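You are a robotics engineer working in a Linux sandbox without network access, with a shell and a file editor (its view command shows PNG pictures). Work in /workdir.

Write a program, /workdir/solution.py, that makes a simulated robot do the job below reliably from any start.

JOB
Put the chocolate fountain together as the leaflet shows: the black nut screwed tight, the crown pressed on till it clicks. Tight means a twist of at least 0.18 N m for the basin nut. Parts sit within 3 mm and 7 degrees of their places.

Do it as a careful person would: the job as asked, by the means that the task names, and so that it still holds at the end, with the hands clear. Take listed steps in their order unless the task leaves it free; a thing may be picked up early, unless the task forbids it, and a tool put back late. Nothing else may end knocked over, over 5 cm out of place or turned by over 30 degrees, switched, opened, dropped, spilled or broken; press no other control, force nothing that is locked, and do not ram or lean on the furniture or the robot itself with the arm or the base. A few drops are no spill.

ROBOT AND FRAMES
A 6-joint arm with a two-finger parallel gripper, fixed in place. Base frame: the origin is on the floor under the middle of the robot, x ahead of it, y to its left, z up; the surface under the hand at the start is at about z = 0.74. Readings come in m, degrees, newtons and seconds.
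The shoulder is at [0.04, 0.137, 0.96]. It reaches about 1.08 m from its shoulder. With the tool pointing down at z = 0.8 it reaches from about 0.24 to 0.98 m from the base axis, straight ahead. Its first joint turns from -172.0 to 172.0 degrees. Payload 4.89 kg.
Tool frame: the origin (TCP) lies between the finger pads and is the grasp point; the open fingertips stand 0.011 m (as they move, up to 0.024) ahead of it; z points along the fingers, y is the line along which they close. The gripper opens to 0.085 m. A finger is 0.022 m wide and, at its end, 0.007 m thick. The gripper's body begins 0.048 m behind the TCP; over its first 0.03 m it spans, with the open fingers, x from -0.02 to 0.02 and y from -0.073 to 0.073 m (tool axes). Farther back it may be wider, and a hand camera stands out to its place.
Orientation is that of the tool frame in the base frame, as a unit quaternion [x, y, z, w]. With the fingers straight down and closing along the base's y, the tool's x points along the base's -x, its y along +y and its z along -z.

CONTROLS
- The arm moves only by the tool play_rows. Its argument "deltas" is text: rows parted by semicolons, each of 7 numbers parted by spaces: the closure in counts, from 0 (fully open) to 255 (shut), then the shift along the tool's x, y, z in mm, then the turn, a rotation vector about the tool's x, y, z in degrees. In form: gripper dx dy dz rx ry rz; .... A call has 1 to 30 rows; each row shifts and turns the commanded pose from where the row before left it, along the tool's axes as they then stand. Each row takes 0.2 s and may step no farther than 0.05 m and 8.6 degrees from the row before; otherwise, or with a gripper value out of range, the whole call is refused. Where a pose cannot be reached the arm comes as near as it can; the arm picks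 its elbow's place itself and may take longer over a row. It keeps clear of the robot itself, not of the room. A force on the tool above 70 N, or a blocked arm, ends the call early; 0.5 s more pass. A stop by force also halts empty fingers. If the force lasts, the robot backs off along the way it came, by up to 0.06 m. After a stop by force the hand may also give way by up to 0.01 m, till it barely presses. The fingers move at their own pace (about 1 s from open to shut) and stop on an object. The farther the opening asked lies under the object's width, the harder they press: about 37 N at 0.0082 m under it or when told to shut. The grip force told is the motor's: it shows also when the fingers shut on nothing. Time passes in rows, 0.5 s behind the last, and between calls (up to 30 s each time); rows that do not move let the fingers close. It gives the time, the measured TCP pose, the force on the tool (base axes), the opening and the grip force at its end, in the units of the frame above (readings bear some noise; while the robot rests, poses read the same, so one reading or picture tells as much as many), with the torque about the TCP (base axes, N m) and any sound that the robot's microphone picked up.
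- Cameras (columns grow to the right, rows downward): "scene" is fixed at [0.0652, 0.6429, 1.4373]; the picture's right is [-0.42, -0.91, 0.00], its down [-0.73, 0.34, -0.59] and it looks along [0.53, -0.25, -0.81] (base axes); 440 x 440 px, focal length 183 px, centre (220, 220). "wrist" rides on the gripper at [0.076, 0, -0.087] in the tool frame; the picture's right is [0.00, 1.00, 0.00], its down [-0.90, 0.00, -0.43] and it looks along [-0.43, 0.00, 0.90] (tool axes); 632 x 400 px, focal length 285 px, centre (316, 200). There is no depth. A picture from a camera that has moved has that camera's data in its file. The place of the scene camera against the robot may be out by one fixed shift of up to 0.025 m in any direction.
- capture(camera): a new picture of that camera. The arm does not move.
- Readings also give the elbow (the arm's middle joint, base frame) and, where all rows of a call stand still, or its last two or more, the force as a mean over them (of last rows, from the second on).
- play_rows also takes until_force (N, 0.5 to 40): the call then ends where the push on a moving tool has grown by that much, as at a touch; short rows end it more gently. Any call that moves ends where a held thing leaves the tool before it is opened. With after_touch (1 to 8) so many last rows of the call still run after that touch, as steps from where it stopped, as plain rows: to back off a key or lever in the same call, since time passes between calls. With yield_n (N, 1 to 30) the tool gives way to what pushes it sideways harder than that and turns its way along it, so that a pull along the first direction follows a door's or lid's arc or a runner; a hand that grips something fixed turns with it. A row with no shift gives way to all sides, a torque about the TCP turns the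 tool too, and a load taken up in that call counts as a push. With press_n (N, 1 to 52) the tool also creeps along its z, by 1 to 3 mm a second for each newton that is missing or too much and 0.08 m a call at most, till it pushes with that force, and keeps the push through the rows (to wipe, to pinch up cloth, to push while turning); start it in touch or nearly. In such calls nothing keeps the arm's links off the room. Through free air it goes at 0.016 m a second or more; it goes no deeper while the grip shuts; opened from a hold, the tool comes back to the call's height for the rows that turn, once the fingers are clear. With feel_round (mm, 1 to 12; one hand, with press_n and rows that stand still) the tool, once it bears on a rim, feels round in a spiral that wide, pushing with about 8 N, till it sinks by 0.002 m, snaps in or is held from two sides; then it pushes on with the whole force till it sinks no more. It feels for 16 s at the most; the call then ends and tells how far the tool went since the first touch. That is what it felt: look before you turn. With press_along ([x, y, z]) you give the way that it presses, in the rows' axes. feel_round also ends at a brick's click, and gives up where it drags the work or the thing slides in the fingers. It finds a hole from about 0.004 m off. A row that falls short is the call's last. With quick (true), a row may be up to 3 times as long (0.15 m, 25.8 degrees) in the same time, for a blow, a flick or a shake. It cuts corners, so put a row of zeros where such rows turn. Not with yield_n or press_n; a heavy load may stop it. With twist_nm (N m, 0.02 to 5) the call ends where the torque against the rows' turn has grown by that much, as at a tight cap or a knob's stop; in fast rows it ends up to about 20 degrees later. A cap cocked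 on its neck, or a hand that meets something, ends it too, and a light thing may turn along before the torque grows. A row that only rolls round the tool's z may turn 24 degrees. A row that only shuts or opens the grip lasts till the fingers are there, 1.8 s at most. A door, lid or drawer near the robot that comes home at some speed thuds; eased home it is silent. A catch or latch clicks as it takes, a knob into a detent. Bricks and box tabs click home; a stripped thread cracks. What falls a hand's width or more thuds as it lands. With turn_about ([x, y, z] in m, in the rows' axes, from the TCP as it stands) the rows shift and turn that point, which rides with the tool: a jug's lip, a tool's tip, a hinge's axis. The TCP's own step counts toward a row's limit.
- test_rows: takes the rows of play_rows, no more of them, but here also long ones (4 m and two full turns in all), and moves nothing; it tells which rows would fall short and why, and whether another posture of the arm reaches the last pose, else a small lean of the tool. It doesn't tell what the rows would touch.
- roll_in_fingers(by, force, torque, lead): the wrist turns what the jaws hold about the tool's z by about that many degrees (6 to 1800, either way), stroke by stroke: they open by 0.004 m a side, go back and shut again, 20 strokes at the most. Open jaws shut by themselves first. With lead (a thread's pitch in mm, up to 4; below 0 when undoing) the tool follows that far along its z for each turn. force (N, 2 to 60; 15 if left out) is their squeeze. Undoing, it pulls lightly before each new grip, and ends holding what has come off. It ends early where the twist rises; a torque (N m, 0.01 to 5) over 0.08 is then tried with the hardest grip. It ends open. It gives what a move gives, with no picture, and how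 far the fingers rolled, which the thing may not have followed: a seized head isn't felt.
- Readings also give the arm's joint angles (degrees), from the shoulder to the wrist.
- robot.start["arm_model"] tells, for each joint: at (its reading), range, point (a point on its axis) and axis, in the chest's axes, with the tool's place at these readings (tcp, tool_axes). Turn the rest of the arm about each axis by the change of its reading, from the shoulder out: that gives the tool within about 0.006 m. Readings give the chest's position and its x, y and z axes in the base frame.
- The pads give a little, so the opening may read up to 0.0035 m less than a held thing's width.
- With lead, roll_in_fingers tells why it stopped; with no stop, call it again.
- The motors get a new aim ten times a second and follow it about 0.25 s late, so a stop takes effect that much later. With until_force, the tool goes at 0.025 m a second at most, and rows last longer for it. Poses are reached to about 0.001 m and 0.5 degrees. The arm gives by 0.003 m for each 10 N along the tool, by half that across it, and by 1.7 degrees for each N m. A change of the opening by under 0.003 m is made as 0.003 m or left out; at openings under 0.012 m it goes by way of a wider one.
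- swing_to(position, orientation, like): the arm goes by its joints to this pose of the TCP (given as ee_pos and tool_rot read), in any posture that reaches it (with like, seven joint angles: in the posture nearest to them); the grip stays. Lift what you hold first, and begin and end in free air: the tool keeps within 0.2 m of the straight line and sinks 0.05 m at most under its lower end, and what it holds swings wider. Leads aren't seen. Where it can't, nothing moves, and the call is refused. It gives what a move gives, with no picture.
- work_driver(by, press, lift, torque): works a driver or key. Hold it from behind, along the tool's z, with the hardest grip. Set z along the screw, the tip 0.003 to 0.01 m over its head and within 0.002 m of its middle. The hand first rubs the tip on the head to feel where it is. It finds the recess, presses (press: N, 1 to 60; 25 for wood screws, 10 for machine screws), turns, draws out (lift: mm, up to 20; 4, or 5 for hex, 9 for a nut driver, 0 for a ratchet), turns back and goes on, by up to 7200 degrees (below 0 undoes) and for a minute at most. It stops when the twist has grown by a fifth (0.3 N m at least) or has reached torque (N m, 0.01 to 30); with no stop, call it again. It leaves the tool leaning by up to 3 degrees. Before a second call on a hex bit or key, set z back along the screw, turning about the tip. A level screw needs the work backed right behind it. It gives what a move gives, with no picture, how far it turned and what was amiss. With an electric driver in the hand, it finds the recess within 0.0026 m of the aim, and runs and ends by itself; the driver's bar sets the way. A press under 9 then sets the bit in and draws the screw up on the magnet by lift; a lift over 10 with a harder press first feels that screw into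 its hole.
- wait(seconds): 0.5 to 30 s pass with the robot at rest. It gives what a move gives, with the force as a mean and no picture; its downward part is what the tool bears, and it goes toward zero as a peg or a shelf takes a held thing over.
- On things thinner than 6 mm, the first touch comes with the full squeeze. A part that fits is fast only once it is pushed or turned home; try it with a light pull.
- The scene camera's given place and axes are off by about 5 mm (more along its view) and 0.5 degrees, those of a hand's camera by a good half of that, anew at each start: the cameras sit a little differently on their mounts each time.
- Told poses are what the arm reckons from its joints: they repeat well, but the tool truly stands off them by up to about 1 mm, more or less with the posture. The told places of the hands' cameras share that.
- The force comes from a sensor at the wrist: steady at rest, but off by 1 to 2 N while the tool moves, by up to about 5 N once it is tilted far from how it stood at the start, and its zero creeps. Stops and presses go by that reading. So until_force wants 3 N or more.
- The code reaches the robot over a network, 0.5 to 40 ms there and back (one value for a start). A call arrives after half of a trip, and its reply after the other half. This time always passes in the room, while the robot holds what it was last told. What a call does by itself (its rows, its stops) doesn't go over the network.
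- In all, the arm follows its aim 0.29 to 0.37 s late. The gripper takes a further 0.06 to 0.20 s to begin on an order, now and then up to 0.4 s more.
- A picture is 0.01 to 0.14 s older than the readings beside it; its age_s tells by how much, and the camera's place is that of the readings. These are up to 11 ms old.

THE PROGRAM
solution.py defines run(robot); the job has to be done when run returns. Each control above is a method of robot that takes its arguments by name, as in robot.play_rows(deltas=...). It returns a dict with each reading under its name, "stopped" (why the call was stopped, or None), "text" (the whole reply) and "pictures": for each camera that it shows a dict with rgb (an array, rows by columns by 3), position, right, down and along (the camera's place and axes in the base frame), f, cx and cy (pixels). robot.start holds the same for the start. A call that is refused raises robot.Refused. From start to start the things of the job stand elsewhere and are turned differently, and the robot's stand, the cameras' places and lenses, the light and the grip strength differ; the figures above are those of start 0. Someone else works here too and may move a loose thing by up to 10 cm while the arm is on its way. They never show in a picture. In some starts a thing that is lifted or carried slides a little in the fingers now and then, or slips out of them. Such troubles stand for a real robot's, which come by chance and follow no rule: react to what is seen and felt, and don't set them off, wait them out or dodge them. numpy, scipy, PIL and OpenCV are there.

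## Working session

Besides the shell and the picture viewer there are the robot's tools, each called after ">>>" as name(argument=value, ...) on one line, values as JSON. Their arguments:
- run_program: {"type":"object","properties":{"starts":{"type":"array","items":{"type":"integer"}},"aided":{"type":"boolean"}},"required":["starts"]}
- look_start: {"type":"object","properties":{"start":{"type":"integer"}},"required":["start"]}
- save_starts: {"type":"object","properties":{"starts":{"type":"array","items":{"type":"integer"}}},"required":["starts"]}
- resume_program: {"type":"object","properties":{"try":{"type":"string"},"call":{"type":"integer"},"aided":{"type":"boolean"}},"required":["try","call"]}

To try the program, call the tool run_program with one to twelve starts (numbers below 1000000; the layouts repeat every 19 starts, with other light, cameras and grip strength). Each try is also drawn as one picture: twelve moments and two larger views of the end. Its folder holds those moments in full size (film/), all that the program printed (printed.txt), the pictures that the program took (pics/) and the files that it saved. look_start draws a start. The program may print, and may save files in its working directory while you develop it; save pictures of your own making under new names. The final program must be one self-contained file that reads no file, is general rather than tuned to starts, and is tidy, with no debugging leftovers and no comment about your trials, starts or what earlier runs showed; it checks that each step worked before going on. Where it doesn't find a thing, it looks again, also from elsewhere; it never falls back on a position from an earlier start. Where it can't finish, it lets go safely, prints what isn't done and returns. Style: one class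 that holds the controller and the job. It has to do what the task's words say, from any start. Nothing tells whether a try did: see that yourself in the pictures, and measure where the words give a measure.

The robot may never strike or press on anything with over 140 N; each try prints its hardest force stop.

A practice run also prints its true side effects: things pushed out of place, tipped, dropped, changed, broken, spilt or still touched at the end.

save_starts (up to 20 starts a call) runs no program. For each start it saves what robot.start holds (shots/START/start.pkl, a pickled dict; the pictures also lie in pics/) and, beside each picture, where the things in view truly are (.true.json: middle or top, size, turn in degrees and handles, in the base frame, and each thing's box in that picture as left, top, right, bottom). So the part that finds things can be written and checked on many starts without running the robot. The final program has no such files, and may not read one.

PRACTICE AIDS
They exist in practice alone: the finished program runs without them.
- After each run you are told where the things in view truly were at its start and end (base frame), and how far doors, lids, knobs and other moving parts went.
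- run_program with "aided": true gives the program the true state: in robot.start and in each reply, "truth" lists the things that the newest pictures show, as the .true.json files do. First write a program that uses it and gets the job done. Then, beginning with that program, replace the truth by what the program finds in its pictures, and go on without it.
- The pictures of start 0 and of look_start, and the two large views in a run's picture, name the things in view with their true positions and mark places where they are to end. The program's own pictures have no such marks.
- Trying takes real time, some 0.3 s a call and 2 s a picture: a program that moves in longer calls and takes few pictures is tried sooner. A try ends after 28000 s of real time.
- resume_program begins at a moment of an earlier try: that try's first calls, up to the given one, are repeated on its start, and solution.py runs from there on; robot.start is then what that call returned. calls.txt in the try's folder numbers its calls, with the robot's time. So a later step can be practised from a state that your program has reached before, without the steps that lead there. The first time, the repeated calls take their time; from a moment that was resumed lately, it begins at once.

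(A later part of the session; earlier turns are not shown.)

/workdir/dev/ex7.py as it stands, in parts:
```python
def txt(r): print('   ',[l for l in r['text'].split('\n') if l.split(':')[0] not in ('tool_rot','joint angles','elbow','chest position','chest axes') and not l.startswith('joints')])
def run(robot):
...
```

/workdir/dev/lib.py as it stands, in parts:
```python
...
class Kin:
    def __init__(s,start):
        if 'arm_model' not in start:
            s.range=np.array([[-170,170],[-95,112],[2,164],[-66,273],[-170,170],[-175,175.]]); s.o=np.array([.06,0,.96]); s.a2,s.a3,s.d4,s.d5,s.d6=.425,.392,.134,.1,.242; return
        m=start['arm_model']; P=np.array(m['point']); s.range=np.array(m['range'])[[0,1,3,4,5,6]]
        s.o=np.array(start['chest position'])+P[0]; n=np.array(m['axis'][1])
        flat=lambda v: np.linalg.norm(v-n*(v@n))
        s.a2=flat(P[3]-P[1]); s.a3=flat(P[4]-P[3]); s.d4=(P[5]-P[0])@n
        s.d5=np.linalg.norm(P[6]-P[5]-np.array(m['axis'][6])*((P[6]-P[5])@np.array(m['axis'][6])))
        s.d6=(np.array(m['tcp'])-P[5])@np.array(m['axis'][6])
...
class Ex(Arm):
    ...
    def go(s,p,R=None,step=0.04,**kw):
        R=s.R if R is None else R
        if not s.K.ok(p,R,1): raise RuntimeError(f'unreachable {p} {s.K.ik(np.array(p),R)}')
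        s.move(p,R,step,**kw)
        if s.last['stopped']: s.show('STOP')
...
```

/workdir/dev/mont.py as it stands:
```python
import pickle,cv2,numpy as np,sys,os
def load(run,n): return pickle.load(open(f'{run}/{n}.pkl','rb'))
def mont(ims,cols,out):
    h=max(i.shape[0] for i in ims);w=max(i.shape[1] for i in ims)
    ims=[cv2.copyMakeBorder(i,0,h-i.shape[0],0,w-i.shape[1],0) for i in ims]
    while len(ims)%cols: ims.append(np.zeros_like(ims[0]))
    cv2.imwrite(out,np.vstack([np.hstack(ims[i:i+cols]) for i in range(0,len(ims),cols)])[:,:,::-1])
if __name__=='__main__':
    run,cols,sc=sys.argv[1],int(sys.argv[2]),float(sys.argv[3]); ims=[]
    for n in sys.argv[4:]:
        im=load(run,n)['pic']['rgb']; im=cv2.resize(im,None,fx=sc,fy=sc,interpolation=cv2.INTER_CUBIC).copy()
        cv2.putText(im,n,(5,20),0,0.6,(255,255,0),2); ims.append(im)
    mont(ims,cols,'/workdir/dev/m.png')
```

View /workdir/dev/m.png

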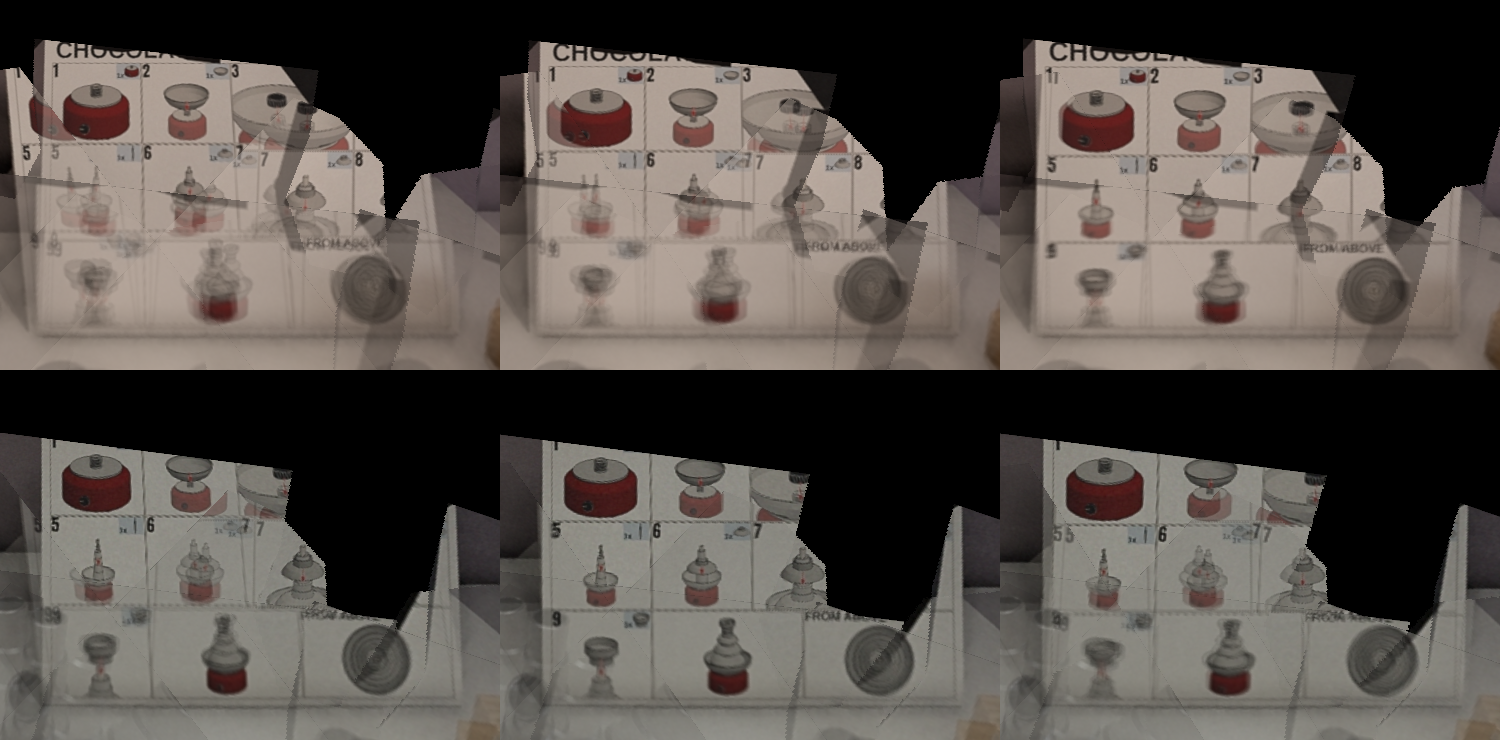

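View /workdir/dev/m2.png

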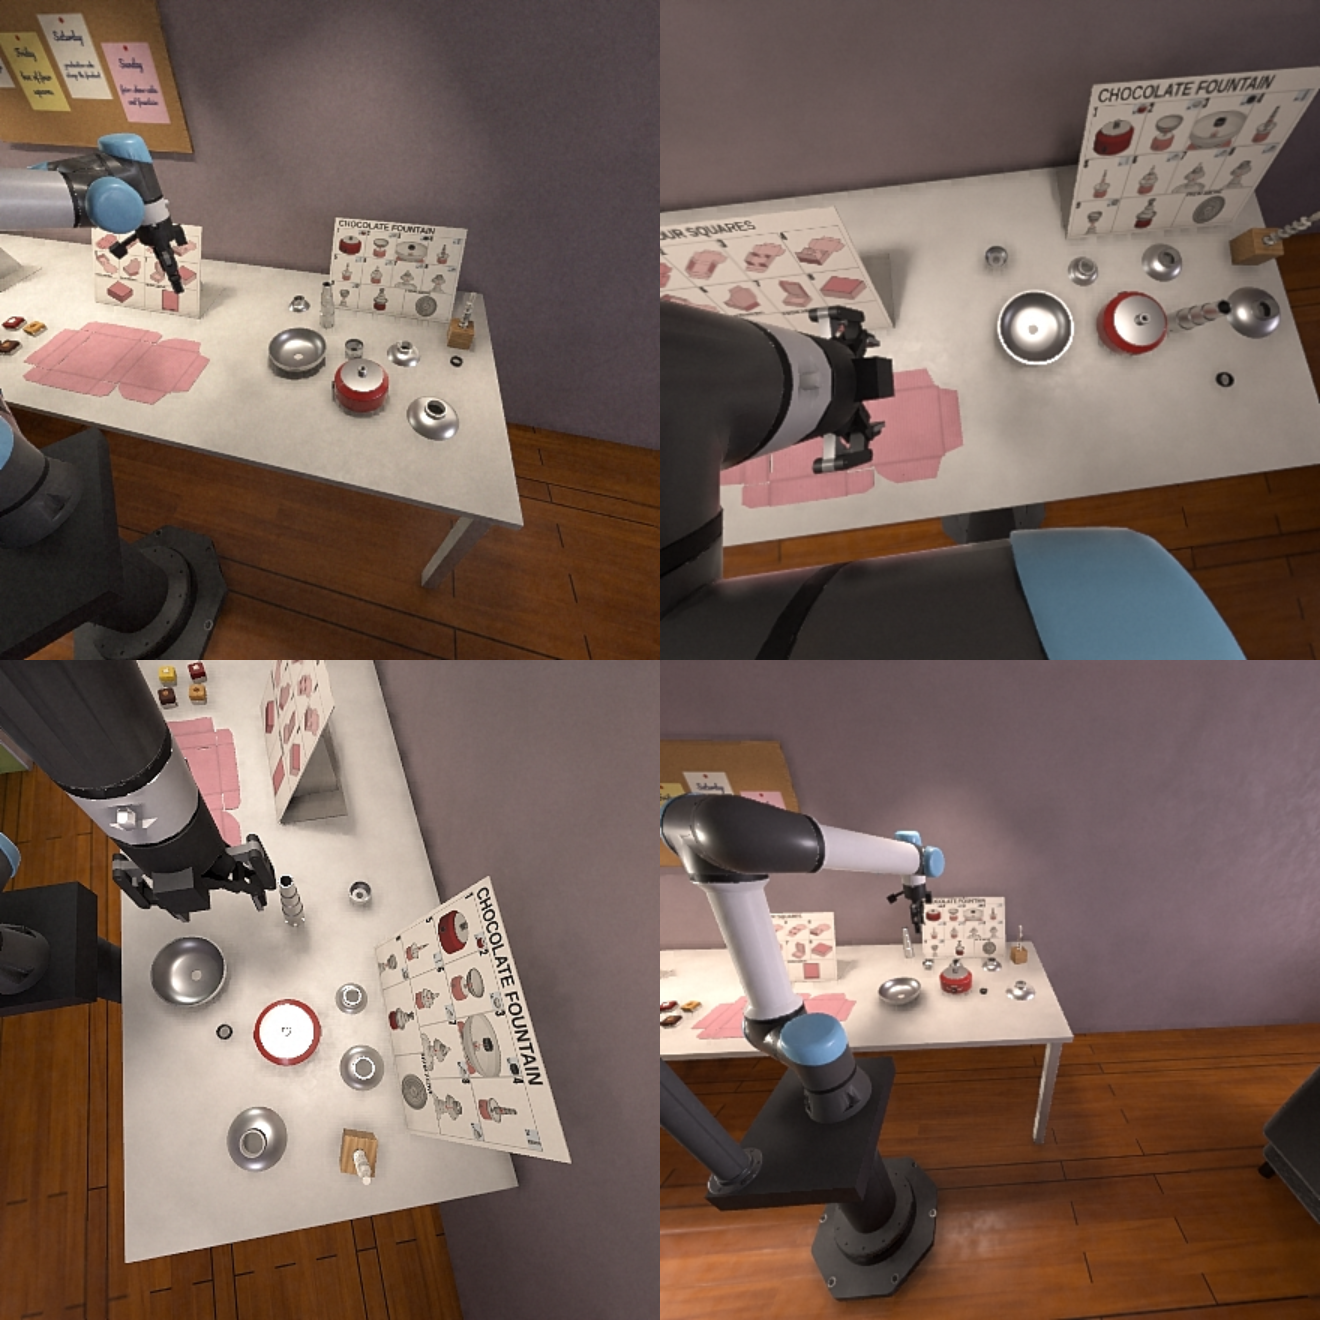

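```bash
cd /workdir; grep -n "TRUE" runs/005_start18/printed.txt | head; grep -n "def run" -A28 runs/005_start18/solution.py; ls runs/00[5-9]_start18/*.pkl; cd dev; python3 mont.py ../runs/004_start13 4 0.8 large_{a,b,c,d,e} medium_{b,c,d} small_{a,b,c} crown_{b,c,d} basin_{d,e} 2>&1 | tail -1
```

```text
13:   TRUE s0 basin [0.065, 0.559, 0.761] yaw -101.0 tilt 0 [0.74, 0.783]
14:   TRUE s0 base [0.307, 0.449, 0.788] yaw 14.0 tilt 0 [0.74, 0.837]
16:   TRUE s1 basin [0.065, 0.559, 0.761] yaw -101.0 tilt 0 [0.74, 0.783]
20:   TRUE s2 basin [0.065, 0.557, 0.765] yaw -100.0 tilt 3 [0.739, 0.791]
22:   TRUE s3 basin [0.064, 0.557, 0.895] yaw -100.0 tilt 3 [0.868, 0.921]
23:   TRUE s3 base [0.307, 0.449, 0.788] yaw 14.0 tilt 0 [0.74, 0.837]
25:   TRUE s4 basin [0.307, 0.453, 0.896] yaw -100.0 tilt 3 [0.869, 0.923]
26:   TRUE s4 base [0.307, 0.449, 0.788] yaw 14.0 tilt 0 [0.74, 0.837]
27:   TRUE s5 basin [0.306, 0.451, 0.87] yaw -100.0 tilt 3 [0.843, 0.897]
28:   TRUE s5 base [0.307, 0.449, 0.788] yaw 14.0 tilt 0 [0.74, 0.837]
102:def run(robot):
103-    a=Ex(robot)
104-    a.go([0.15,0.5,1.0],down(-100))
105-    for c in (60,120,180,255,200,0): a.fingers(c); a.rest()
106-    a.look('s0','basin','base',wrist=False)
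107-    b=a.xy('basin'); ang=bearing(b)-90   # grasp on the right-hand side
108-    out=hd(ang); t=math.radians(15)
109-    z=-out*math.sin(t)-Z*math.cos(t); x=-hd(bearing(b)); R=np.column_stack([x,np.cross(z,x),z])
110-    tip=b+out*0.0785+Z*(0.783-0.016); p=tip-z*0.023
111-    a.opening(0.03); a.go(p-z*0.06,R); a.look('s1','basin')
112-    a.go(p,R,step=0.01,until_force=6); a.rest('at basin')
113-    a.fingers(255,2); a.rest('shut'); a.look('s2','basin')
114-    a.go(a.p+Z*0.13,step=0.02); a.rest('lifted'); a.look('s3','basin','base')
115-    yaw=math.radians(a.T['base']['yaw']); st=a.xy('base')+0.003*np.array([-math.sin(yaw),math.cos(yaw),0])
116-    d=st-a.xy('basin'); a.go(a.p+d,step=0.03); a.rest('over'); a.look('s4','basin','base')
117-    d=st-a.xy('basin'); a.go(a.p+d-Z*0.025); a.look('s5','basin','base')
118-    a.go(a.p-Z*0.04,step=0.005,until_force=5); a.sync(); a.say('touch'); print(a.last['text']); a.rest(); a.look('s6','basin','base')
119-    a.play([[255,0,0,0,0,0,0]]*3); a.say('still')
120-    a.play([[255,0,0,0,0,0,0]]*3); a.say('still')
121-    a.opening(0.03); a.sync(); a.go(a.p-z*0.08); a.look('s7','basin','base')
122-    a.go([*a.p[:2],0.95]); n=a.xy('nut'); R=down(bearing(n)+180)
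123-    a.opening(0.055); a.go(n+Z*0.95,R); a.look('s8','nut','base'); n=a.xy('nut'); a.go(n+Z*0.80); a.look('s9','nut')
124-    a.go(n+Z*0.75,step=0.005,until_force=5); a.sync(); a.say('table'); a.rest(); a.sync()
125-    a.go(a.p+Z*0.005); a.rest(); a.fingers(255,2); a.rest('shut')
126-    a.go(a.p+Z*0.15,step=0.02); a.rest('lifted'); a.look('s10','nut','base')
127-    yaw=math.radians(a.T['base']['yaw']); st=a.xy('base')+0.003*np.array([-math.sin(yaw),math.cos(yaw),0])
128-    a.go(a.p+st-a.xy('nut')); a.look('s11','nut','base'); a.go(a.p+st-a.xy('nut')-Z*0.04); a.look('s12','nut','base')
129-    a.go(a.p-Z*0.04,step=0.005,until_force=5); a.sync(); a.say('touch'); a.rest(); a.look('s13','nut','base')
130-    a.last=robot.roll_in_fingers(by=720,lead=3,torque=0.25); print(a.last['text']); a.look('s14','nut','base','basin')
runs/005_start18/s1.pkl
runs/005_start18/s10.pkl
runs/005_start18/s11.pkl
runs/005_start18/s12.pkl
runs/005_start18/s13.pkl
runs/005_start18/s14.pkl
runs/005_start18/s15.pkl
runs/005_start18/s2.pkl
runs/005_start18/s3.pkl
runs/005_start18/s4.pkl
runs/005_start18/s5.pkl
runs/005_start18/s6.pkl
runs/005_start18/s7.pkl
runs/005_start18/s8.pkl
runs/005_start18/s9.pkl
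runs/006_start18/s10.pkl
runs/006_start18/s11.pkl
runs/006_start18/s12.pkl
runs/006_start18/s13.pkl
runs/006_start18/s14.pkl
runs/006_start18/s15.pkl
runs/006_start18/s16.pkl
runs/006_start18/s9.pkl
runs/007_start18/s10.pkl
runs/007_start18/s11.pkl
runs/007_start18/s12.pkl
runs/007_start18/s13.pkl
runs/007_start18/s14.pkl
runs/007_start18/s15.pkl
runs/007_start18/s16.pkl
runs/007_start18/s9.pkl
runs/008_start18/t2.pkl
runs/008_start18/t3.pkl
runs/008_start18/t4.pkl
runs/008_start18/t5.pkl
runs/008_start18/t6.pkl
runs/008_start18/t7.pkl
runs/009_start18/t10.pkl
runs/009_start18/t11.pkl
runs/009_start18/t12.pkl
runs/009_start18/t13.pkl
runs/009_start18/t14.pkl
runs/009_start18/t15.pkl
runs/009_start18/t16.pkl
runs/009_start18/t3.pkl
runs/009_start18/t5.pkl
runs/009_start18/t6.pkl
runs/009_start18/t8.pkl
runs/009_start18/t9.pkl
```

View /workdir/dev/m.png

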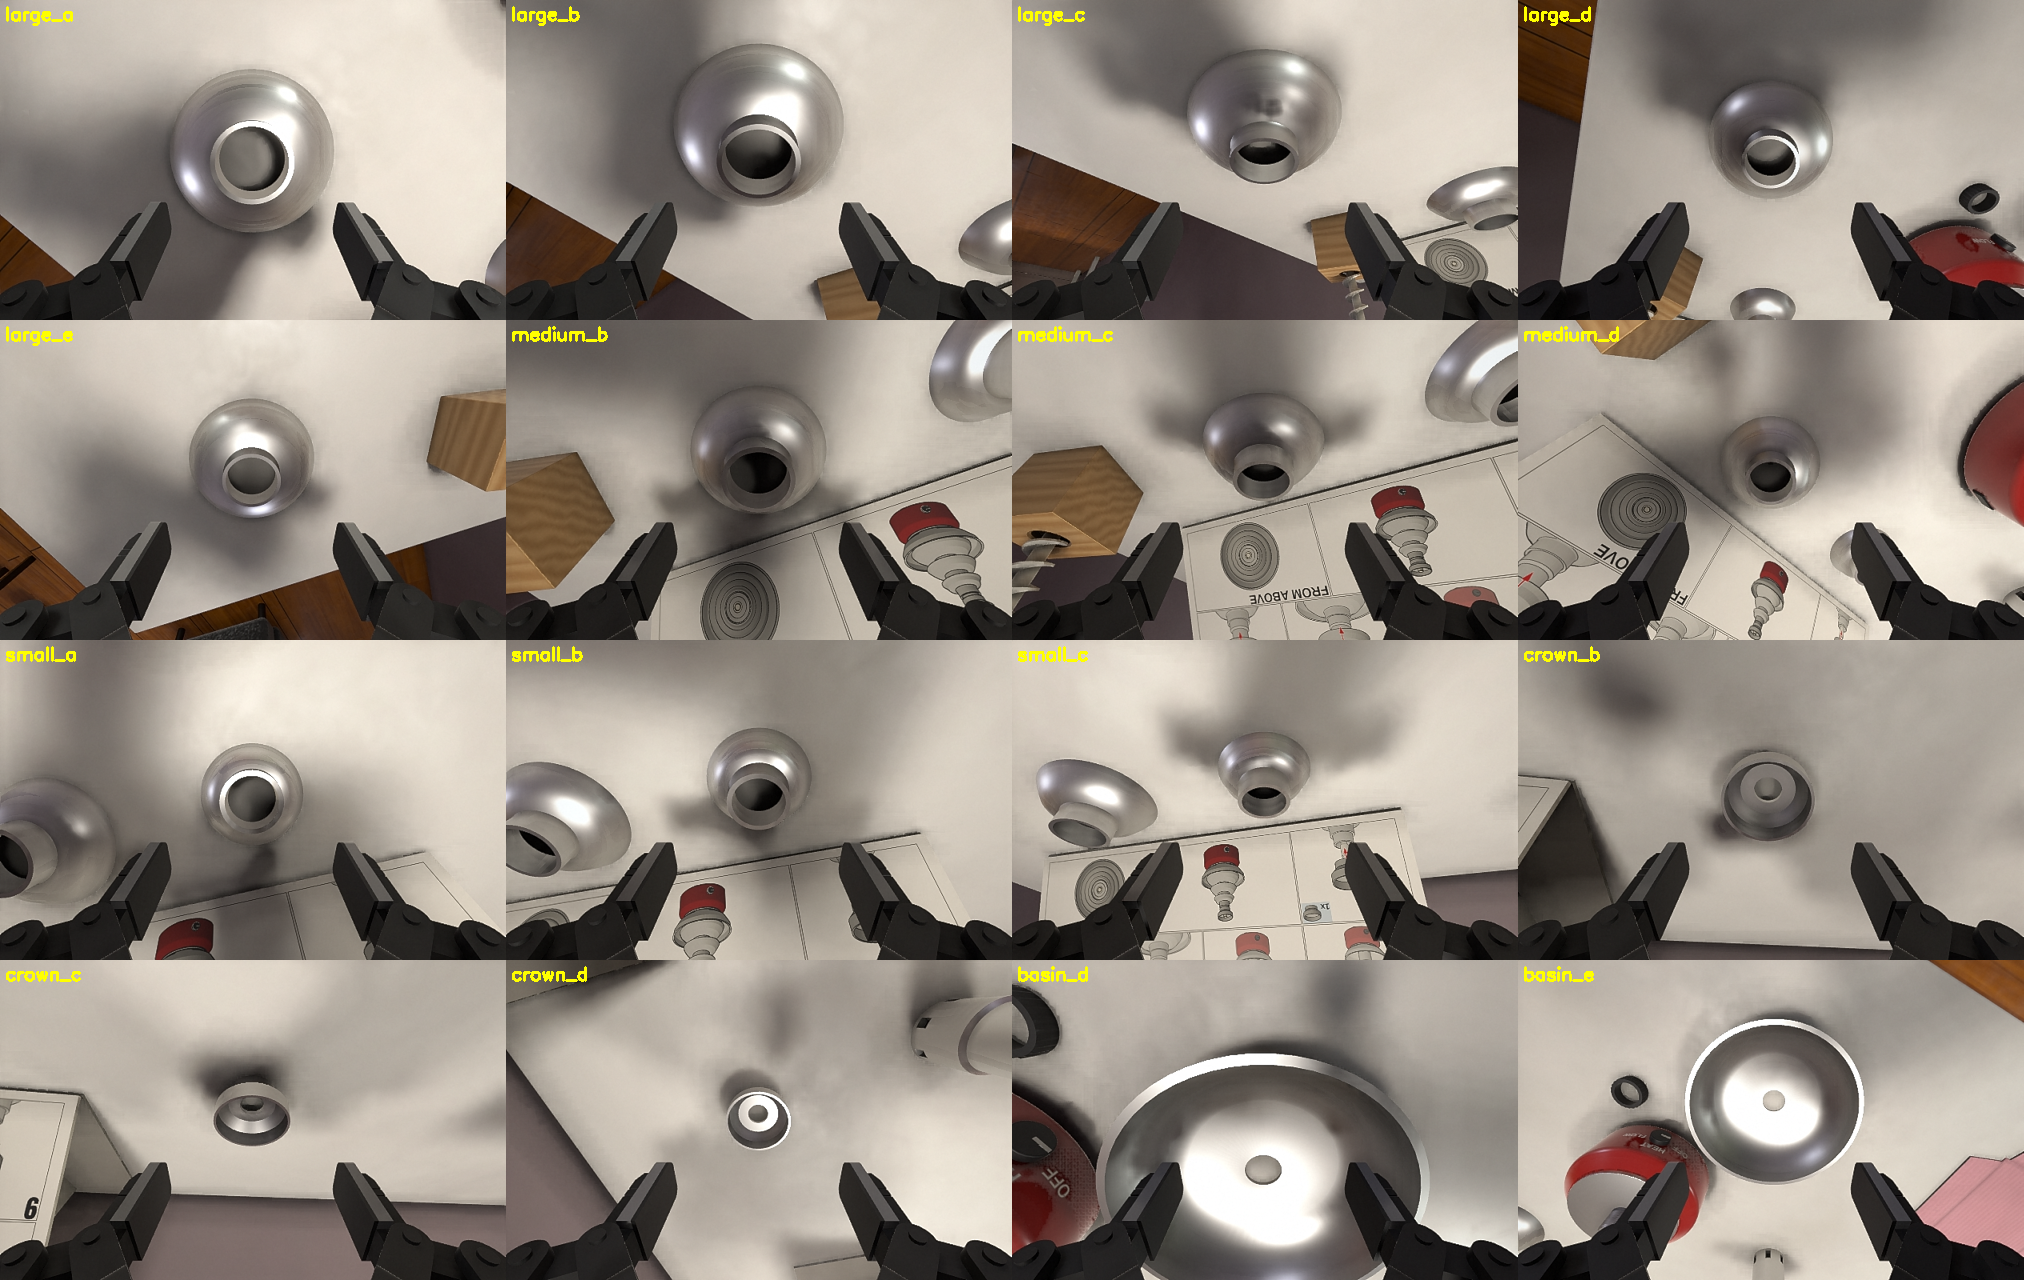

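```bash
mkdir -p /workdir/src; cd /workdir/src; cat > a_geometry.py <<'E'
"""Puts the chocolate fountain together: basin, nut, tower, auger, three tiers, crown.

All parts are bodies of revolution. Their outlines serve both to find them in the wrist camera's
pictures and to keep the arm clear of them. Lengths are in m unless they stand beside MM.
"""
import math
from collections import namedtuple
from functools import lru_cache

import cv2
import numpy as np
from scipy import ndimage, optimize
from scipy.spatial.transform import Rotation

MM = 1e-3
UP = np.array([0.0, 0.0, 1.0])
FINGERS_DOWN = np.diag([1.0, -1.0, -1.0])
FULL_OPENING = 0.085
TABLE = 0.74

# Half sections as (radius, height above the foot), in mm.
OUTLINES = {
    'base': [(0, 0), (70, 0), (70, 57), (56, 72), (54, 72), (54, 75), (12, 75), (12, 95), (10.3, 97),
             (7.3, 97), (4.3, 94), (4.3, 79), (0, 79)],
    'knob': [(60, 10), (79, 10), (79, 45), (60, 45)],
    'basin': [(12.7, 0), (52, 0), (68, 11), (78, 24), (82, 34), (84.3, 43), (80, 43), (78, 34), (74, 24),
              (65, 13), (50, 3), (12.7, 3)],
    'nut': [(12.3, 0), (17, 0), (17, 13), (12.3, 13)],
    'tower': [(21.5, 0), (24.5, 0), (24.5, 52), (21.5, 55), (21.5, 88), (18.5, 91), (18.5, 121), (15.5, 124),
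              (15.5, 157), (14.5, 158), (12.5, 158), (12.5, 20), (21.5, 16)],
    'auger': [(0, 0), (4, 0), (5, 16), (11.5, 16), (11.5, 144), (5, 144), (5, 156), (6.5, 156), (6.5, 178),
              (0, 178)],
    'stand': [(13, 0), (45, 0), (45, 66), (13, 66)],
    'large tier': [(61, 0), (64, 0), (55, 10), (42, 19), (25, 26), (25, 42), (22, 42), (22, 23), (41, 16),
                   (53, 8)],
    'medium tier': [(47, 0), (50, 0), (43, 9), (34, 16), (22, 22), (22, 37), (19, 37), (19, 19), (33, 13),
                    (41, 7)],
    'small tier': [(35, 0), (38, 0), (33, 8), (27, 14), (19, 18.5), (19, 33), (16, 33), (16, 15.5), (26, 11),
                   (31, 6)],
    'crown': [(16, 0), (19, 0), (19, 10), (28, 17), (28, 32), (26, 32), (26, 19), (18.8, 13), (9, 13),
              (9, 10.5), (16, 10.5)],
}

# width: across the grip; tips: the fingertips' height above the part's foot; seat: the foot's height
# above the table when the part is in place; entry: the same when it first meets the fountain.
Step = namedtuple('Step', 'width tips seat entry')
STEPS = {
    'basin': Step(7 * MM, 27 * MM, 75 * MM, 97 * MM),
    'nut': Step(34 * MM, 2.5 * MM, 78 * MM, 97 * MM),
    'tower': Step(31 * MM, 130 * MM, 78 * MM, 97 * MM),
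    'auger': Step(13 * MM, 163 * MM, 79 * MM, 236 * MM),
    'large tier': Step(50 * MM, 27.5 * MM, 109 * MM, 257 * MM),
    'medium tier': Step(44 * MM, 23.5 * MM, 149 * MM, 257 * MM),
    'small tier': Step(38 * MM, 20 * MM, 186 * MM, 257 * MM),
    'crown': Step(56 * MM, 18 * MM, 225.5 * MM, 257 * MM),
}
AUGER_FOOT = 6 * MM
BOARD_WIDTH, BOARD_LENGTH, BOARD_LEAN = 0.42, 0.305, math.radians(30)

Body = namedtuple('Body', 'name foot axis')
Board = namedtuple('Board', 'foot heading')
Grasp = namedtuple('Grasp', 'pose cost')
Arm = namedtuple('Arm', 'shoulder upper fore offset wrist hand limits')


# ---------------------------------------------------------------- poses

def unit(v):
    return v / np.maximum(np.linalg.norm(v, axis=-1, keepdims=True), 1e-12)


def wrap(angle):
    return (angle + np.pi) % (2 * np.pi) - np.pi


def level(angle):
    """The level unit vector with this heading."""
    angle = np.asarray(angle, float)
    return np.stack([np.cos(angle), np.sin(angle), np.zeros_like(angle)], -1)


def turn(rotvec):
    return Rotation.from_rotvec(rotvec).as_matrix()


def pose_of(position=(0, 0, 0), axes=np.eye(3)):
    position, axes = np.asarray(position, float), np.asarray(axes, float)
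    pose = np.zeros(np.broadcast_shapes(position.shape[:-1], axes.shape[:-2]) + (4, 4))
    pose[..., :3, :3], pose[..., :3, 3], pose[..., 3, 3] = axes, position, 1
    return pose


def shifted(pose, by):
    return pose_of(pose[..., :3, 3] + by, pose[..., :3, :3])


def carried(pose, points):
    return points @ np.swapaxes(pose[..., :3, :3], -1, -2) + pose[..., None, :3, 3]


def swing(source, target):
    """The rotation vector of the shortest turn from one direction to another."""
    normal = np.cross(source, target)
    return unit(normal) * math.atan2(np.linalg.norm(normal), source @ target)


def frame_of(body):
    return pose_of(body.foot, turn(swing(UP, body.axis)))


def moved(body, pose):
    return Body(body.name, pose[:3, :3] @ body.foot + pose[:3, 3], pose[:3, :3] @ body.axis)


# ---------------------------------------------------------------- shapes

FIELD_CELL, FIELD_BORDER = 0.25 * MM, 40 * MM


@lru_cache(None)
def size_of(name):
    """Greatest radius and height."""
    return tuple(np.max(OUTLINES[name], axis=0) * MM)


@lru_cache(None)
def distance_field(name):
    radius, height = size_of(name)
    solid = np.zeros((int((height + 2 * FIELD_BORDER) / FIELD_CELL), int((radius + FIELD_BORDER) / FIELD_CELL)),
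                     np.uint8)
    corners = (np.array(OUTLINES[name]) * MM + [0, FIELD_BORDER]) / FIELD_CELL
    cv2.fillPoly(solid, [np.round(corners).astype(np.int32)], 1)
    outside, inside = (cv2.distanceTransform(mask, cv2.DIST_L2, 5) for mask in (1 - solid, solid))
    return (outside - inside) * FIELD_CELL


def distance_to(body, points):
    """Signed distance from the points to the body's surface."""
    field = distance_field(body.name)
    offset = points - body.foot
    height = offset @ body.axis
    column = np.sqrt(np.maximum(np.einsum('...i,...i', offset, offset) - height ** 2, 0)) / FIELD_CELL
    row = (height + FIELD_BORDER) / FIELD_CELL
    near_row, near_column = np.clip(row, 0, field.shape[0] - 1), np.minimum(column, field.shape[1] - 1)
    beyond = np.hypot(row - near_row, column - near_column) * FIELD_CELL
    return field[(near_row + 0.5).astype(int), (near_column + 0.5).astype(int)] + 0.7 * beyond


def distance_to_board(board, points):
    """The leaflet's board leans back from its foot line; the room under it counts as taken."""
    offset = points - board.foot
    side, back = offset @ level(board.heading), offset @ level(board.heading + np.pi / 2)
    height = offset[..., 2]
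    face = np.max([height * math.sin(BOARD_LEAN) - back * math.cos(BOARD_LEAN), back - 0.2,
                   height - BOARD_LENGTH * math.cos(BOARD_LEAN)], axis=0)
    return np.hypot(np.maximum(face, 0), np.maximum(np.abs(side) - BOARD_WIDTH / 2, 0))


def along_polygon(corners, spacing):
    corners = np.asarray(corners, float)
    return np.concatenate([np.linspace(a, b, int(np.linalg.norm(b - a) / spacing) + 1, endpoint=False)
                           for a, b in zip(corners, np.roll(corners, -1, axis=0))])


@lru_cache(None)
def skin_of(name):
    """Points on the outside of a part, in its own frame."""
    hull = cv2.convexHull(np.array(OUTLINES[name] + [(0, 0)], np.float32))[:, 0]
    section = along_polygon(hull, 30) * MM
    angles = np.linspace(0, 2 * np.pi, 24 if size_of(name)[0] > 0.03 else 8, endpoint=False)
    return (section[:, None, :1] * level(angles) + section[:, None, 1:] * UP).reshape(-1, 3)


# ---------------------------------------------------------------- hand and arm

def fingertip(opening):
    """How far the fingertips stand ahead of the TCP."""
    return math.sqrt(0.0575 ** 2 - (opening / 2 - 0.0055) ** 2) - 0.033


def finger_slabs(opening):
    """One finger's links as (half thickness, outline in the tool's y and z), in mm; the pad comes first."""
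    y, z = opening / 2 / MM, fingertip(opening) / MM
    return [(11, [(y, z), (y + 7.5, z), (y + 10, z - 22), (y + 10, z - 38), (y, z - 38)]),
            (14, [(y + 2, z - 34), (y + 12, z - 22), (y + 32, z - 46), (y + 32, z - 56), (y + 2, z - 50)]),
            (20, [(0, -50), (y + 1, z - 40), (y + 14, z - 42), (y + 32, z - 50), (73, -68), (73, -92), (0, -95)])]


@lru_cache(None)
def hand_points(opening):
    """Points on the hand in the tool frame, and which of them belong to the fingers' ends."""
    points, ends = [], []
    for index, (half, outline) in enumerate(finger_slabs(opening)):
        edge = [(x, side * y, z) for y, z in along_polygon(outline, 13) for side in (-1, 1) for x in (-half, 0, half)]
        points += edge
        ends += [index < 2] * len(edge)
    camera = [(x, y, z) for x, z in along_polygon([(54, -80), (92, -80), (102, -100), (90, -130), (40, -130)], 16)
              for y in (-25, -8, 8, 25)]
    housing = [(40 * math.cos(a), 40 * math.sin(a), z) for a in np.arange(16) * np.pi / 8 for z in (-76, -95, -115)]
    points += camera + housing
    ends += [False] * len(camera + housing)
    return np.array(points) * MM, np.array(ends)


def read_arm(start):
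    model = start['arm_model']
    point, axis = np.array(model['point']), np.array(model['axis'])

    def across(vector, normal):
        return np.linalg.norm(vector - normal * (vector @ normal))

    limits = np.array(model['range'])[[0, 1, 3, 4, 5, 6]] + [[5, -5], [5, -5], [12, -12], [8, -8], [0, 0], [8, -8]]
    limits[4] = 25, 155
    return Arm(np.array(start['chest position']) + point[0], across(point[3] - point[1], axis[1]),
               across(point[4] - point[3], axis[1]), (point[5] - point[0]) @ axis[1],
               across(point[6] - point[5], axis[6]), (np.array(model['tcp']) - point[5]) @ axis[6],
               np.radians(limits))


LINK_RADIUS = 0.052


def solve_arm(arm, poses):
    """Joint angles (nan out of reach) for tool poses, elbow up, and the centres of balls that cover the links."""
    x, y, z = (poses[..., :3, i] for i in range(3))
    wrist = poses[..., :3, 3] - arm.hand * z - arm.shoulder
    with np.errstate(invalid='ignore'):
        pan = np.arctan2(wrist[..., 1], wrist[..., 0]) - np.arcsin(arm.offset / np.hypot(wrist[..., 0], wrist[..., 1]))
        out, left = level(pan), level(pan + np.pi / 2)
        pitch = np.arctan2((z * out).sum(-1), -z[..., 2])
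        link = out * np.cos(pitch)[..., None] + UP * np.sin(pitch)[..., None]
        bend = wrist - arm.wrist * link
        reach, rise = (bend * out).sum(-1), bend[..., 2]
        elbow = np.arccos((reach ** 2 + rise ** 2 - arm.upper ** 2 - arm.fore ** 2) / (2 * arm.upper * arm.fore))
    lift = np.arctan2(reach, rise) - np.arctan2(arm.fore * np.sin(elbow), arm.upper + arm.fore * np.cos(elbow))
    joints = np.stack([pan, lift, elbow, lift + elbow + pitch, np.arccos(np.clip((z * left).sum(-1), -1, 1)),
                       np.arctan2((y * link).sum(-1), -(x * link).sum(-1))], -1)
    knee = arm.upper * (out * np.sin(lift)[..., None] + UP * np.cos(lift)[..., None])
    chain = [(knee, bend - arm.offset * left, 9), (bend - arm.offset * left, bend + 0.015 * left, 5),
             (bend - 0.015 * link, wrist + 0.015 * link, 4), (wrist - 0.015 * z, wrist + (arm.hand - 0.15) * z, 4)]
    balls = np.stack([a + (b - a) * t for a, b, count in chain for t in np.linspace(0, 1, count)], -2)
    return joints, balls + arm.shoulder


def polar_state(arm, pose):
    """A pose as radius and bearing round the arm's axis, height, the hand's heading and its lean."""
    offset = pose[:3, 3] - arm.shoulder
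    bearing = math.atan2(offset[1], offset[0])
    lean = swing(-UP, pose[:3, 2])
    ahead = turn(-lean) @ pose[:3, 0]
    heading = math.atan2(ahead[1], ahead[0])
    joints = np.nan_to_num(solve_arm(arm, pose)[0])
    by_joints = wrap(joints[0] - bearing) - joints[5]
    relative = by_joints + wrap(heading - bearing - np.pi - by_joints)
    return np.array([math.hypot(*offset[:2]), bearing, pose[2, 3], relative, *(turn(-heading * UP) @ lean)[:2]])


def polar_poses(arm, states):
    radius, bearing, height, relative = states[:, :4].T
    position = arm.shoulder * [1, 1, 0] + radius[:, None] * level(bearing) + height[:, None] * UP
    lean = np.column_stack([states[:, 4:], np.zeros(len(states))])
    return pose_of(position, turn((bearing + np.pi + relative)[:, None] * UP) @ turn(lean) @ FINGERS_DOWN)


def span(a, b):
    """About how far the hand's points travel between two polar states."""
    change = b - a
    return max(np.linalg.norm(change[:3] * [1, max(a[0], b[0]), 1]),
               0.2 * (abs(change[3] + change[1]) + np.linalg.norm(change[4:])))


def grasps_for(name):
    """The tool's poses in the frame of an upright part. The hand leans about its closing line."""
    step = STEPS[name]
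    tip = fingertip(step.width)
    if name == 'basin':
        grasps = []
        for side in (-1, 1):
            axes = turn([-side * math.radians(12), 0, 0]) @ FINGERS_DOWN
            grasps.append(Grasp(pose_of([0, side * 78.5 * MM, step.tips] - tip * axes[:, 2], axes), 0))
        return grasps
    grasps = []
    for lean in (0, 10, 20, 30, 38, 45, 52, 60, -10, -20, -30, -45, -62):
        axes = turn([0, math.radians(lean), 0]) @ FINGERS_DOWN
        position = -axes @ [np.clip(lean / 45, -1, 1) * 7 * MM, 0, tip]
        position[2] = step.tips - (axes @ [np.sign(lean) * 11 * MM, 0, tip])[2]
        grasps.append(Grasp(pose_of(position, axes), abs(lean) / (45 if lean > 0 else 30)))
    return grasps
E
cat > c_plan.py <<'E'

    # ------------------------------------------------------------ planning

    def fountain(self):
        """The base and what has been put on it."""
        foot = self.things['base'].foot
        return [self.things['base']] + [Body(name, foot + STEPS[name].seat * UP, UP) for name in self.built]

    def bodies(self):
        return self.fountain() + [body for name, body in self.things.items() if name != 'base']

    def room(self, poses, opening, held=None, fingered=(), without=()):
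        """How far hand, arm and held part stay from everything at each pose; -1 where the arm can't go.

        The fingers' ends may be at the `fingered` things, and the held part may be at any thing if some are named.
        """
        joints, balls = solve_arm(self.arm, poses)
        possible = np.all((joints > self.arm.limits[:, 0]) & (joints < self.arm.limits[:, 1]), axis=-1)
        result = np.full(possible.shape, -1.0)
        if not possible.any():
            return result
        local, ends = hand_points(round(opening, 3))
        hand = carried(poses[possible], local)
        groups = {'ends': (hand[:, ends], 0), 'hand': (hand[:, ~ends], 0), 'arm': (balls[possible], LINK_RADIUS)}
        if held:
            groups['held'] = (carried(poses[possible] @ frame_of(held), skin_of(held.name)), 0)
        bodies = [body for body in self.bodies() if body.name not in without]
        bodies.append(Body('knob', self.things['base'].foot, UP))
        least = np.full(len(hand), 0.05)
        for kind, (points, radius) in groups.items():
            gaps = [distance_to_board(board, points) for board in self.boards]
            if kind != 'arm':
                gaps.append(np.linalg.norm((points - self.arm.shoulder)[..., :2], axis=-1) - 0.22)
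            if not (fingered and kind in ('ends', 'held')):
                gaps.append(points[..., 2] - self.table)
            for gap in gaps:
                least = np.minimum(least, gap.min(-1) - radius)
            middle = points.mean(1)
            extent = np.linalg.norm(points - middle[:, None], axis=-1).max() + radius + 0.05
            for body in bodies:
                if kind in ('ends', 'held') and body.name in fingered:
                    continue
                near = distance_to(body, middle) < extent
                if near.any():
                    least[near] = np.minimum(least[near], distance_to(body, points[near]).min(-1) - radius)
        result[possible] = least
        return result

    def best_heading(self, foot, grasp, rises, opening, **options):
        """The hand's best pose round an upright part that moves up and down over `foot`: (merit, room, pose)."""
        headings = np.radians(np.arange(0, 360, 7.5))
        poses = pose_of(foot, turn(headings[:, None] * UP)) @ grasp
        room = self.room(shifted(poses[:, None], np.array(rises)[:, None] * UP), opening, **options).min(1)
        joints = np.nan_to_num(solve_arm(self.arm, poses)[0])
        strain = 0.25 * np.abs(joints[:, 5]) + 0.3 * np.abs(joints[:, 4] - np.pi / 2) + np.maximum(joints[:, 2] - 2.3, 0)
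        merit = np.minimum(room / 0.004, 2 + np.minimum(room, 0.025) / 0.012) - strain
        best = np.argmax(np.where(room > 0, merit, room - 100))
        return merit[best], room[best], poses[best]

    def plan_pick(self, name, grasp, foot):
        height = LIFTS.get(name, 0.04)
        return self.best_heading(foot, grasp, (0, height / 3, height), STEPS[name].width + SPARE_OPENING,
                                 fingered=(name,), without=(name,))

    def plan_fit(self, name, grasp):
        step = STEPS[name]
        travel = step.entry + HOVER - step.seat
        return self.best_heading(self.things['base'].foot + step.seat * UP, grasp, np.linspace(0, travel, 5),
                                 step.width + RELEASE_OPENING, fingered=('base', *self.built), without=(name,))
E
cat > ../dev/feas.py <<'E'
import sys,pickle,time
src=open('/workdir/src/a_geometry.py').read()+'''
LIFTS={'auger':0.075}; SPARE_OPENING=0.02; RELEASE_OPENING=0.014; HOVER=0.015
class P:
    pass
'''+open('/workdir/src/c_plan.py').read()
exec(src)
L=pickle.load(open('/workdir/dev/layouts.pkl','rb'))
NM={'large':'large tier','medium':'medium tier','small':'small tier'}
def world(l):
    p=P(); p.arm=read_arm(pickle.load(open(f'/workdir/shots/{l}/start.pkl','rb'))); p.table=.74; p.built=[]; p.things={}; p.boards=[]
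    for k,(x,y,a) in L[l].items():
        if 'leaf' in k: p.boards.append(Board(np.array([x,y,.74])-0.0965*level(np.radians(a+90)),np.radians(a)))
        else: p.things[NM.get(k,k)]=Body(NM.get(k,k),np.array([x,y,.74+(.006 if k=='auger' else 0)]),UP)
    return p
if __name__=='__main__':
  for l in range(19):
    p=world(l); out=[]; t=time.time()
    for name in STEPS:
        res=[]
        for g in grasps_for(name):
            a=p.plan_pick(name,g.pose,p.things[name].foot)
            if a[1]<=0: continue
            b=p.plan_fit(name,g.pose)
            if b[1]<=0: continue
            res.append((min(a[0],b[0])+0.3*max(a[0],b[0])-g.cost,a,b,g))
        if not res: out.append(name+': NONE')
        else:
            m,a,b,g=max(res,key=lambda r:r[0]); lean=np.degrees(np.arcsin(-g.pose[2,0]))
            out.append('%s %.0f° %d/%d q7 %d/%d'%(name[:3],lean,a[1]*1e3,b[1]*1e3,np.degrees(solve_arm(p.arm,a[2])[0][5]),np.degrees(solve_arm(p.arm,b[2])[0][5])))
        del p.things[name]; p.built.append(name)
    print(l,' | '.join(out),'%.1fs'%(time.time()-t))
E
cd ../dev; python3 feas.py
```

```text
0 bas -0° 50/50 q7 -1/-1 | nut 20° 27/16 q7 -44/2 | tow -0° 50/50 q7 2/2 | aug 45° 42/38 q7 0/2 | lar 52° 25/14 q7 -9/2 | med 52° 22/16 q7 -61/2 | sma -10° 24/12 q7 21/2 | cro -0° 50/41 q7 -3/2 4.1s
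1 bas -0° 45/50 q7 2/1 | nut 30° 30/12 q7 -46/-1 | tow -0° 50/50 q7 -1/-1 | aug 52° 24/36 q7 -8/-1 | lar 52° 24/14 q7 -37/-1 | med 52° 22/16 q7 82/-1 | sma 20° 50/15 q7 1/-1 | cro 20° 23/43 q7 75/-1 3.5s
2 bas -0° 50/50 q7 0/2 | nut -0° 21/25 q7 -41/0 | tow -0° 50/50 q7 2/0 | aug 38° 28/40 q7 -2/0 | lar 52° 24/14 q7 -36/0 | med 38° 15/6 q7 -97/0 | sma 20° 21/15 q7 98/0 | cro -0° 30/41 q7 -2/0 4.3s
3 bas -0° 50/50 q7 0/0 | nut -0° 25/25 q7 -70/3 | tow -0° 25/50 q7 2/3 | aug 20° 50/44 q7 -2/3 | lar 52° 24/14 q7 -8/2 | med 45° 17/10 q7 -70/3 | sma -20° 22/15 q7 17/2 | cro -0° 23/41 q7 -2/3 3.2s
4 bas -0° 50/50 q7 0/-2 | nut -0° 30/25 q7 -143/0 | tow -0° 50/50 q7 -1/0 | aug 38° 46/40 q7 0/0 | lar 52° 25/14 q7 -51/0 | med 52° 22/16 q7 90/0 | sma 20° 25/15 q7 4/0 | cro -0° 50/41 q7 1/0 2.7s
5 bas -0° 50/50 q7 0/0 | nut 10° 13/21 q7 -19/2 | tow -0° 50/50 q7 -1/2 | aug -0° 50/44 q7 -2/2 | lar 52° 25/14 q7 -5/2 | med -10° 28/1 q7 26/2 | sma -20° 24/15 q7 -32/2 | cro -0° 50/41 q7 -1/2 2.9s
6 bas -0° 36/50 q7 1/0 | nut -0° 45/25 q7 -1/-2 | tow -0° 24/50 q7 34/-2 | aug 30° 50/42 q7 2/-3 | lar 52° 25/14 q7 -9/-2 | med 52° 22/16 q7 -80/-2 | sma 20° 23/15 q7 113/-3 | cro -0° 50/41 q7 1/-2 3.6s
7 bas -0° 50/50 q7 0/0 | nut -0° 45/25 q7 -2/3 | tow -0° 28/50 q7 -2/3 | aug 20° 50/44 q7 3/3 | lar 52° 25/14 q7 -31/2 | med 45° 13/10 q7 78/3 | sma 20° 50/15 q7 0/3 | cro -0° 50/41 q7 -2/3 2.9s
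8 bas -0° 50/50 q7 -18/3 | nut -0° 23/25 q7 -100/0 | tow -0° 48/50 q7 0/0 | aug 20° 50/44 q7 0/0 | lar 52° 25/14 q7 1/0 | med 52° 22/16 q7 -57/0 | sma 20° 26/15 q7 -145/0 | cro -0° 50/41 q7 0/0 3.8s
9 bas -0° 50/50 q7 -3/-1 | nut -0° 26/25 q7 -125/1 | tow -0° 50/50 q7 2/1 | aug 20° 50/44 q7 3/1 | lar 52° 25/14 q7 -32/1 | med 52° 9/16 q7 -78/1 | sma 20° 28/15 q7 88/1 | cro -0° 50/41 q7 0/1 2.9s
10 bas -0° 50/50 q7 2/-2 | nut 10° 29/21 q7 -136/-1 | tow -0° 50/50 q7 0/-1 | aug 20° 50/44 q7 -1/-1 | lar 52° 25/14 q7 -20/-1 | med 52° 22/16 q7 -97/-1 | sma 20° 24/15 q7 150/-1 | cro 10° 33/42 q7 2/-1 3.4s
11 bas -0° 50/50 q7 0/0 | nut -0° 26/25 q7 -21/3 | tow -0° 50/50 q7 -1/3 | aug 20° 50/44 q7 3/3 | lar 52° 25/14 q7 -38/2 | med 45° 20/10 q7 -122/3 | sma 20° 27/15 q7 68/3 | cro -0° 50/41 q7 0/3 4.0s
12 bas -0° 50/50 q7 -1/-3 | nut -0° 29/25 q7 -52/0 | tow -0° 50/50 q7 0/0 | aug 30° 50/42 q7 2/0 | lar 52° 25/14 q7 0/0 | med 52° 22/16 q7 -56/0 | sma 20° 31/15 q7 -156/0 | cro -20° 25/43 q7 -47/0 3.4s
13 bas -0° 50/50 q7 24/-1 | nut -0° 25/25 q7 -6/1 | tow -0° 50/50 q7 -2/1 | aug -0° 50/44 q7 -1/1 | lar 52° 25/14 q7 -3/1 | med -45° 23/10 q7 34/0 | sma -20° 26/15 q7 10/0 | cro -0° 50/41 q7 2/1 3.7s
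14 bas -0° 50/50 q7 0/2 | nut -0° 31/25 q7 -53/-1 | tow -0° 50/50 q7 -3/-1 | aug 30° 50/42 q7 3/-1 | lar 52° 25/14 q7 -6/-1 | med 52° 22/16 q7 -115/-1 | sma 20° 27/15 q7 -1/-1 | cro -0° 50/41 q7 1/-1 3.4s
15 bas -0° 50/50 q7 2/-2 | nut 10° 21/21 q7 -104/0 | tow -0° 50/50 q7 -2/0 | aug 30° 50/42 q7 1/0 | lar 52° 25/14 q7 -3/0 | med 52° 22/16 q7 -66/0 | sma -10° 25/12 q7 8/0 | cro -10° 25/42 q7 -18/0 4.4s
16 bas -0° 50/50 q7 0/-3 | nut 10° 28/21 q7 -36/0 | tow -0° 50/50 q7 1/0 | aug 30° 50/42 q7 0/0 | lar 52° 25/14 q7 0/0 | med 52° 22/16 q7 -55/0 | sma 20° 26/15 q7 -88/0 | cro -0° 50/41 q7 -2/0 2.9s
17 bas -0° 50/50 q7 -2/1 | nut -0° 32/25 q7 -21/2 | tow -0° 50/50 q7 3/2 | aug 20° 50/44 q7 3/2 | lar 52° 25/14 q7 -46/2 | med 52° 22/16 q7 -99/2 | sma 20° 24/15 q7 121/2 | cro -0° 50/41 q7 -1/2 3.2s
18 bas -0° 47/50 q7 0/0 | nut 10° 29/21 q7 -130/1 | tow -0° 50/50 q7 -1/1 | aug 10° 50/45 q7 -3/1 | lar 52° 25/14 q7 -21/1 | med 52° 22/16 q7 -65/1 | sma 20° 27/15 q7 83/1 | cro -0° 50/41 q7 -1/1 3.2s
```

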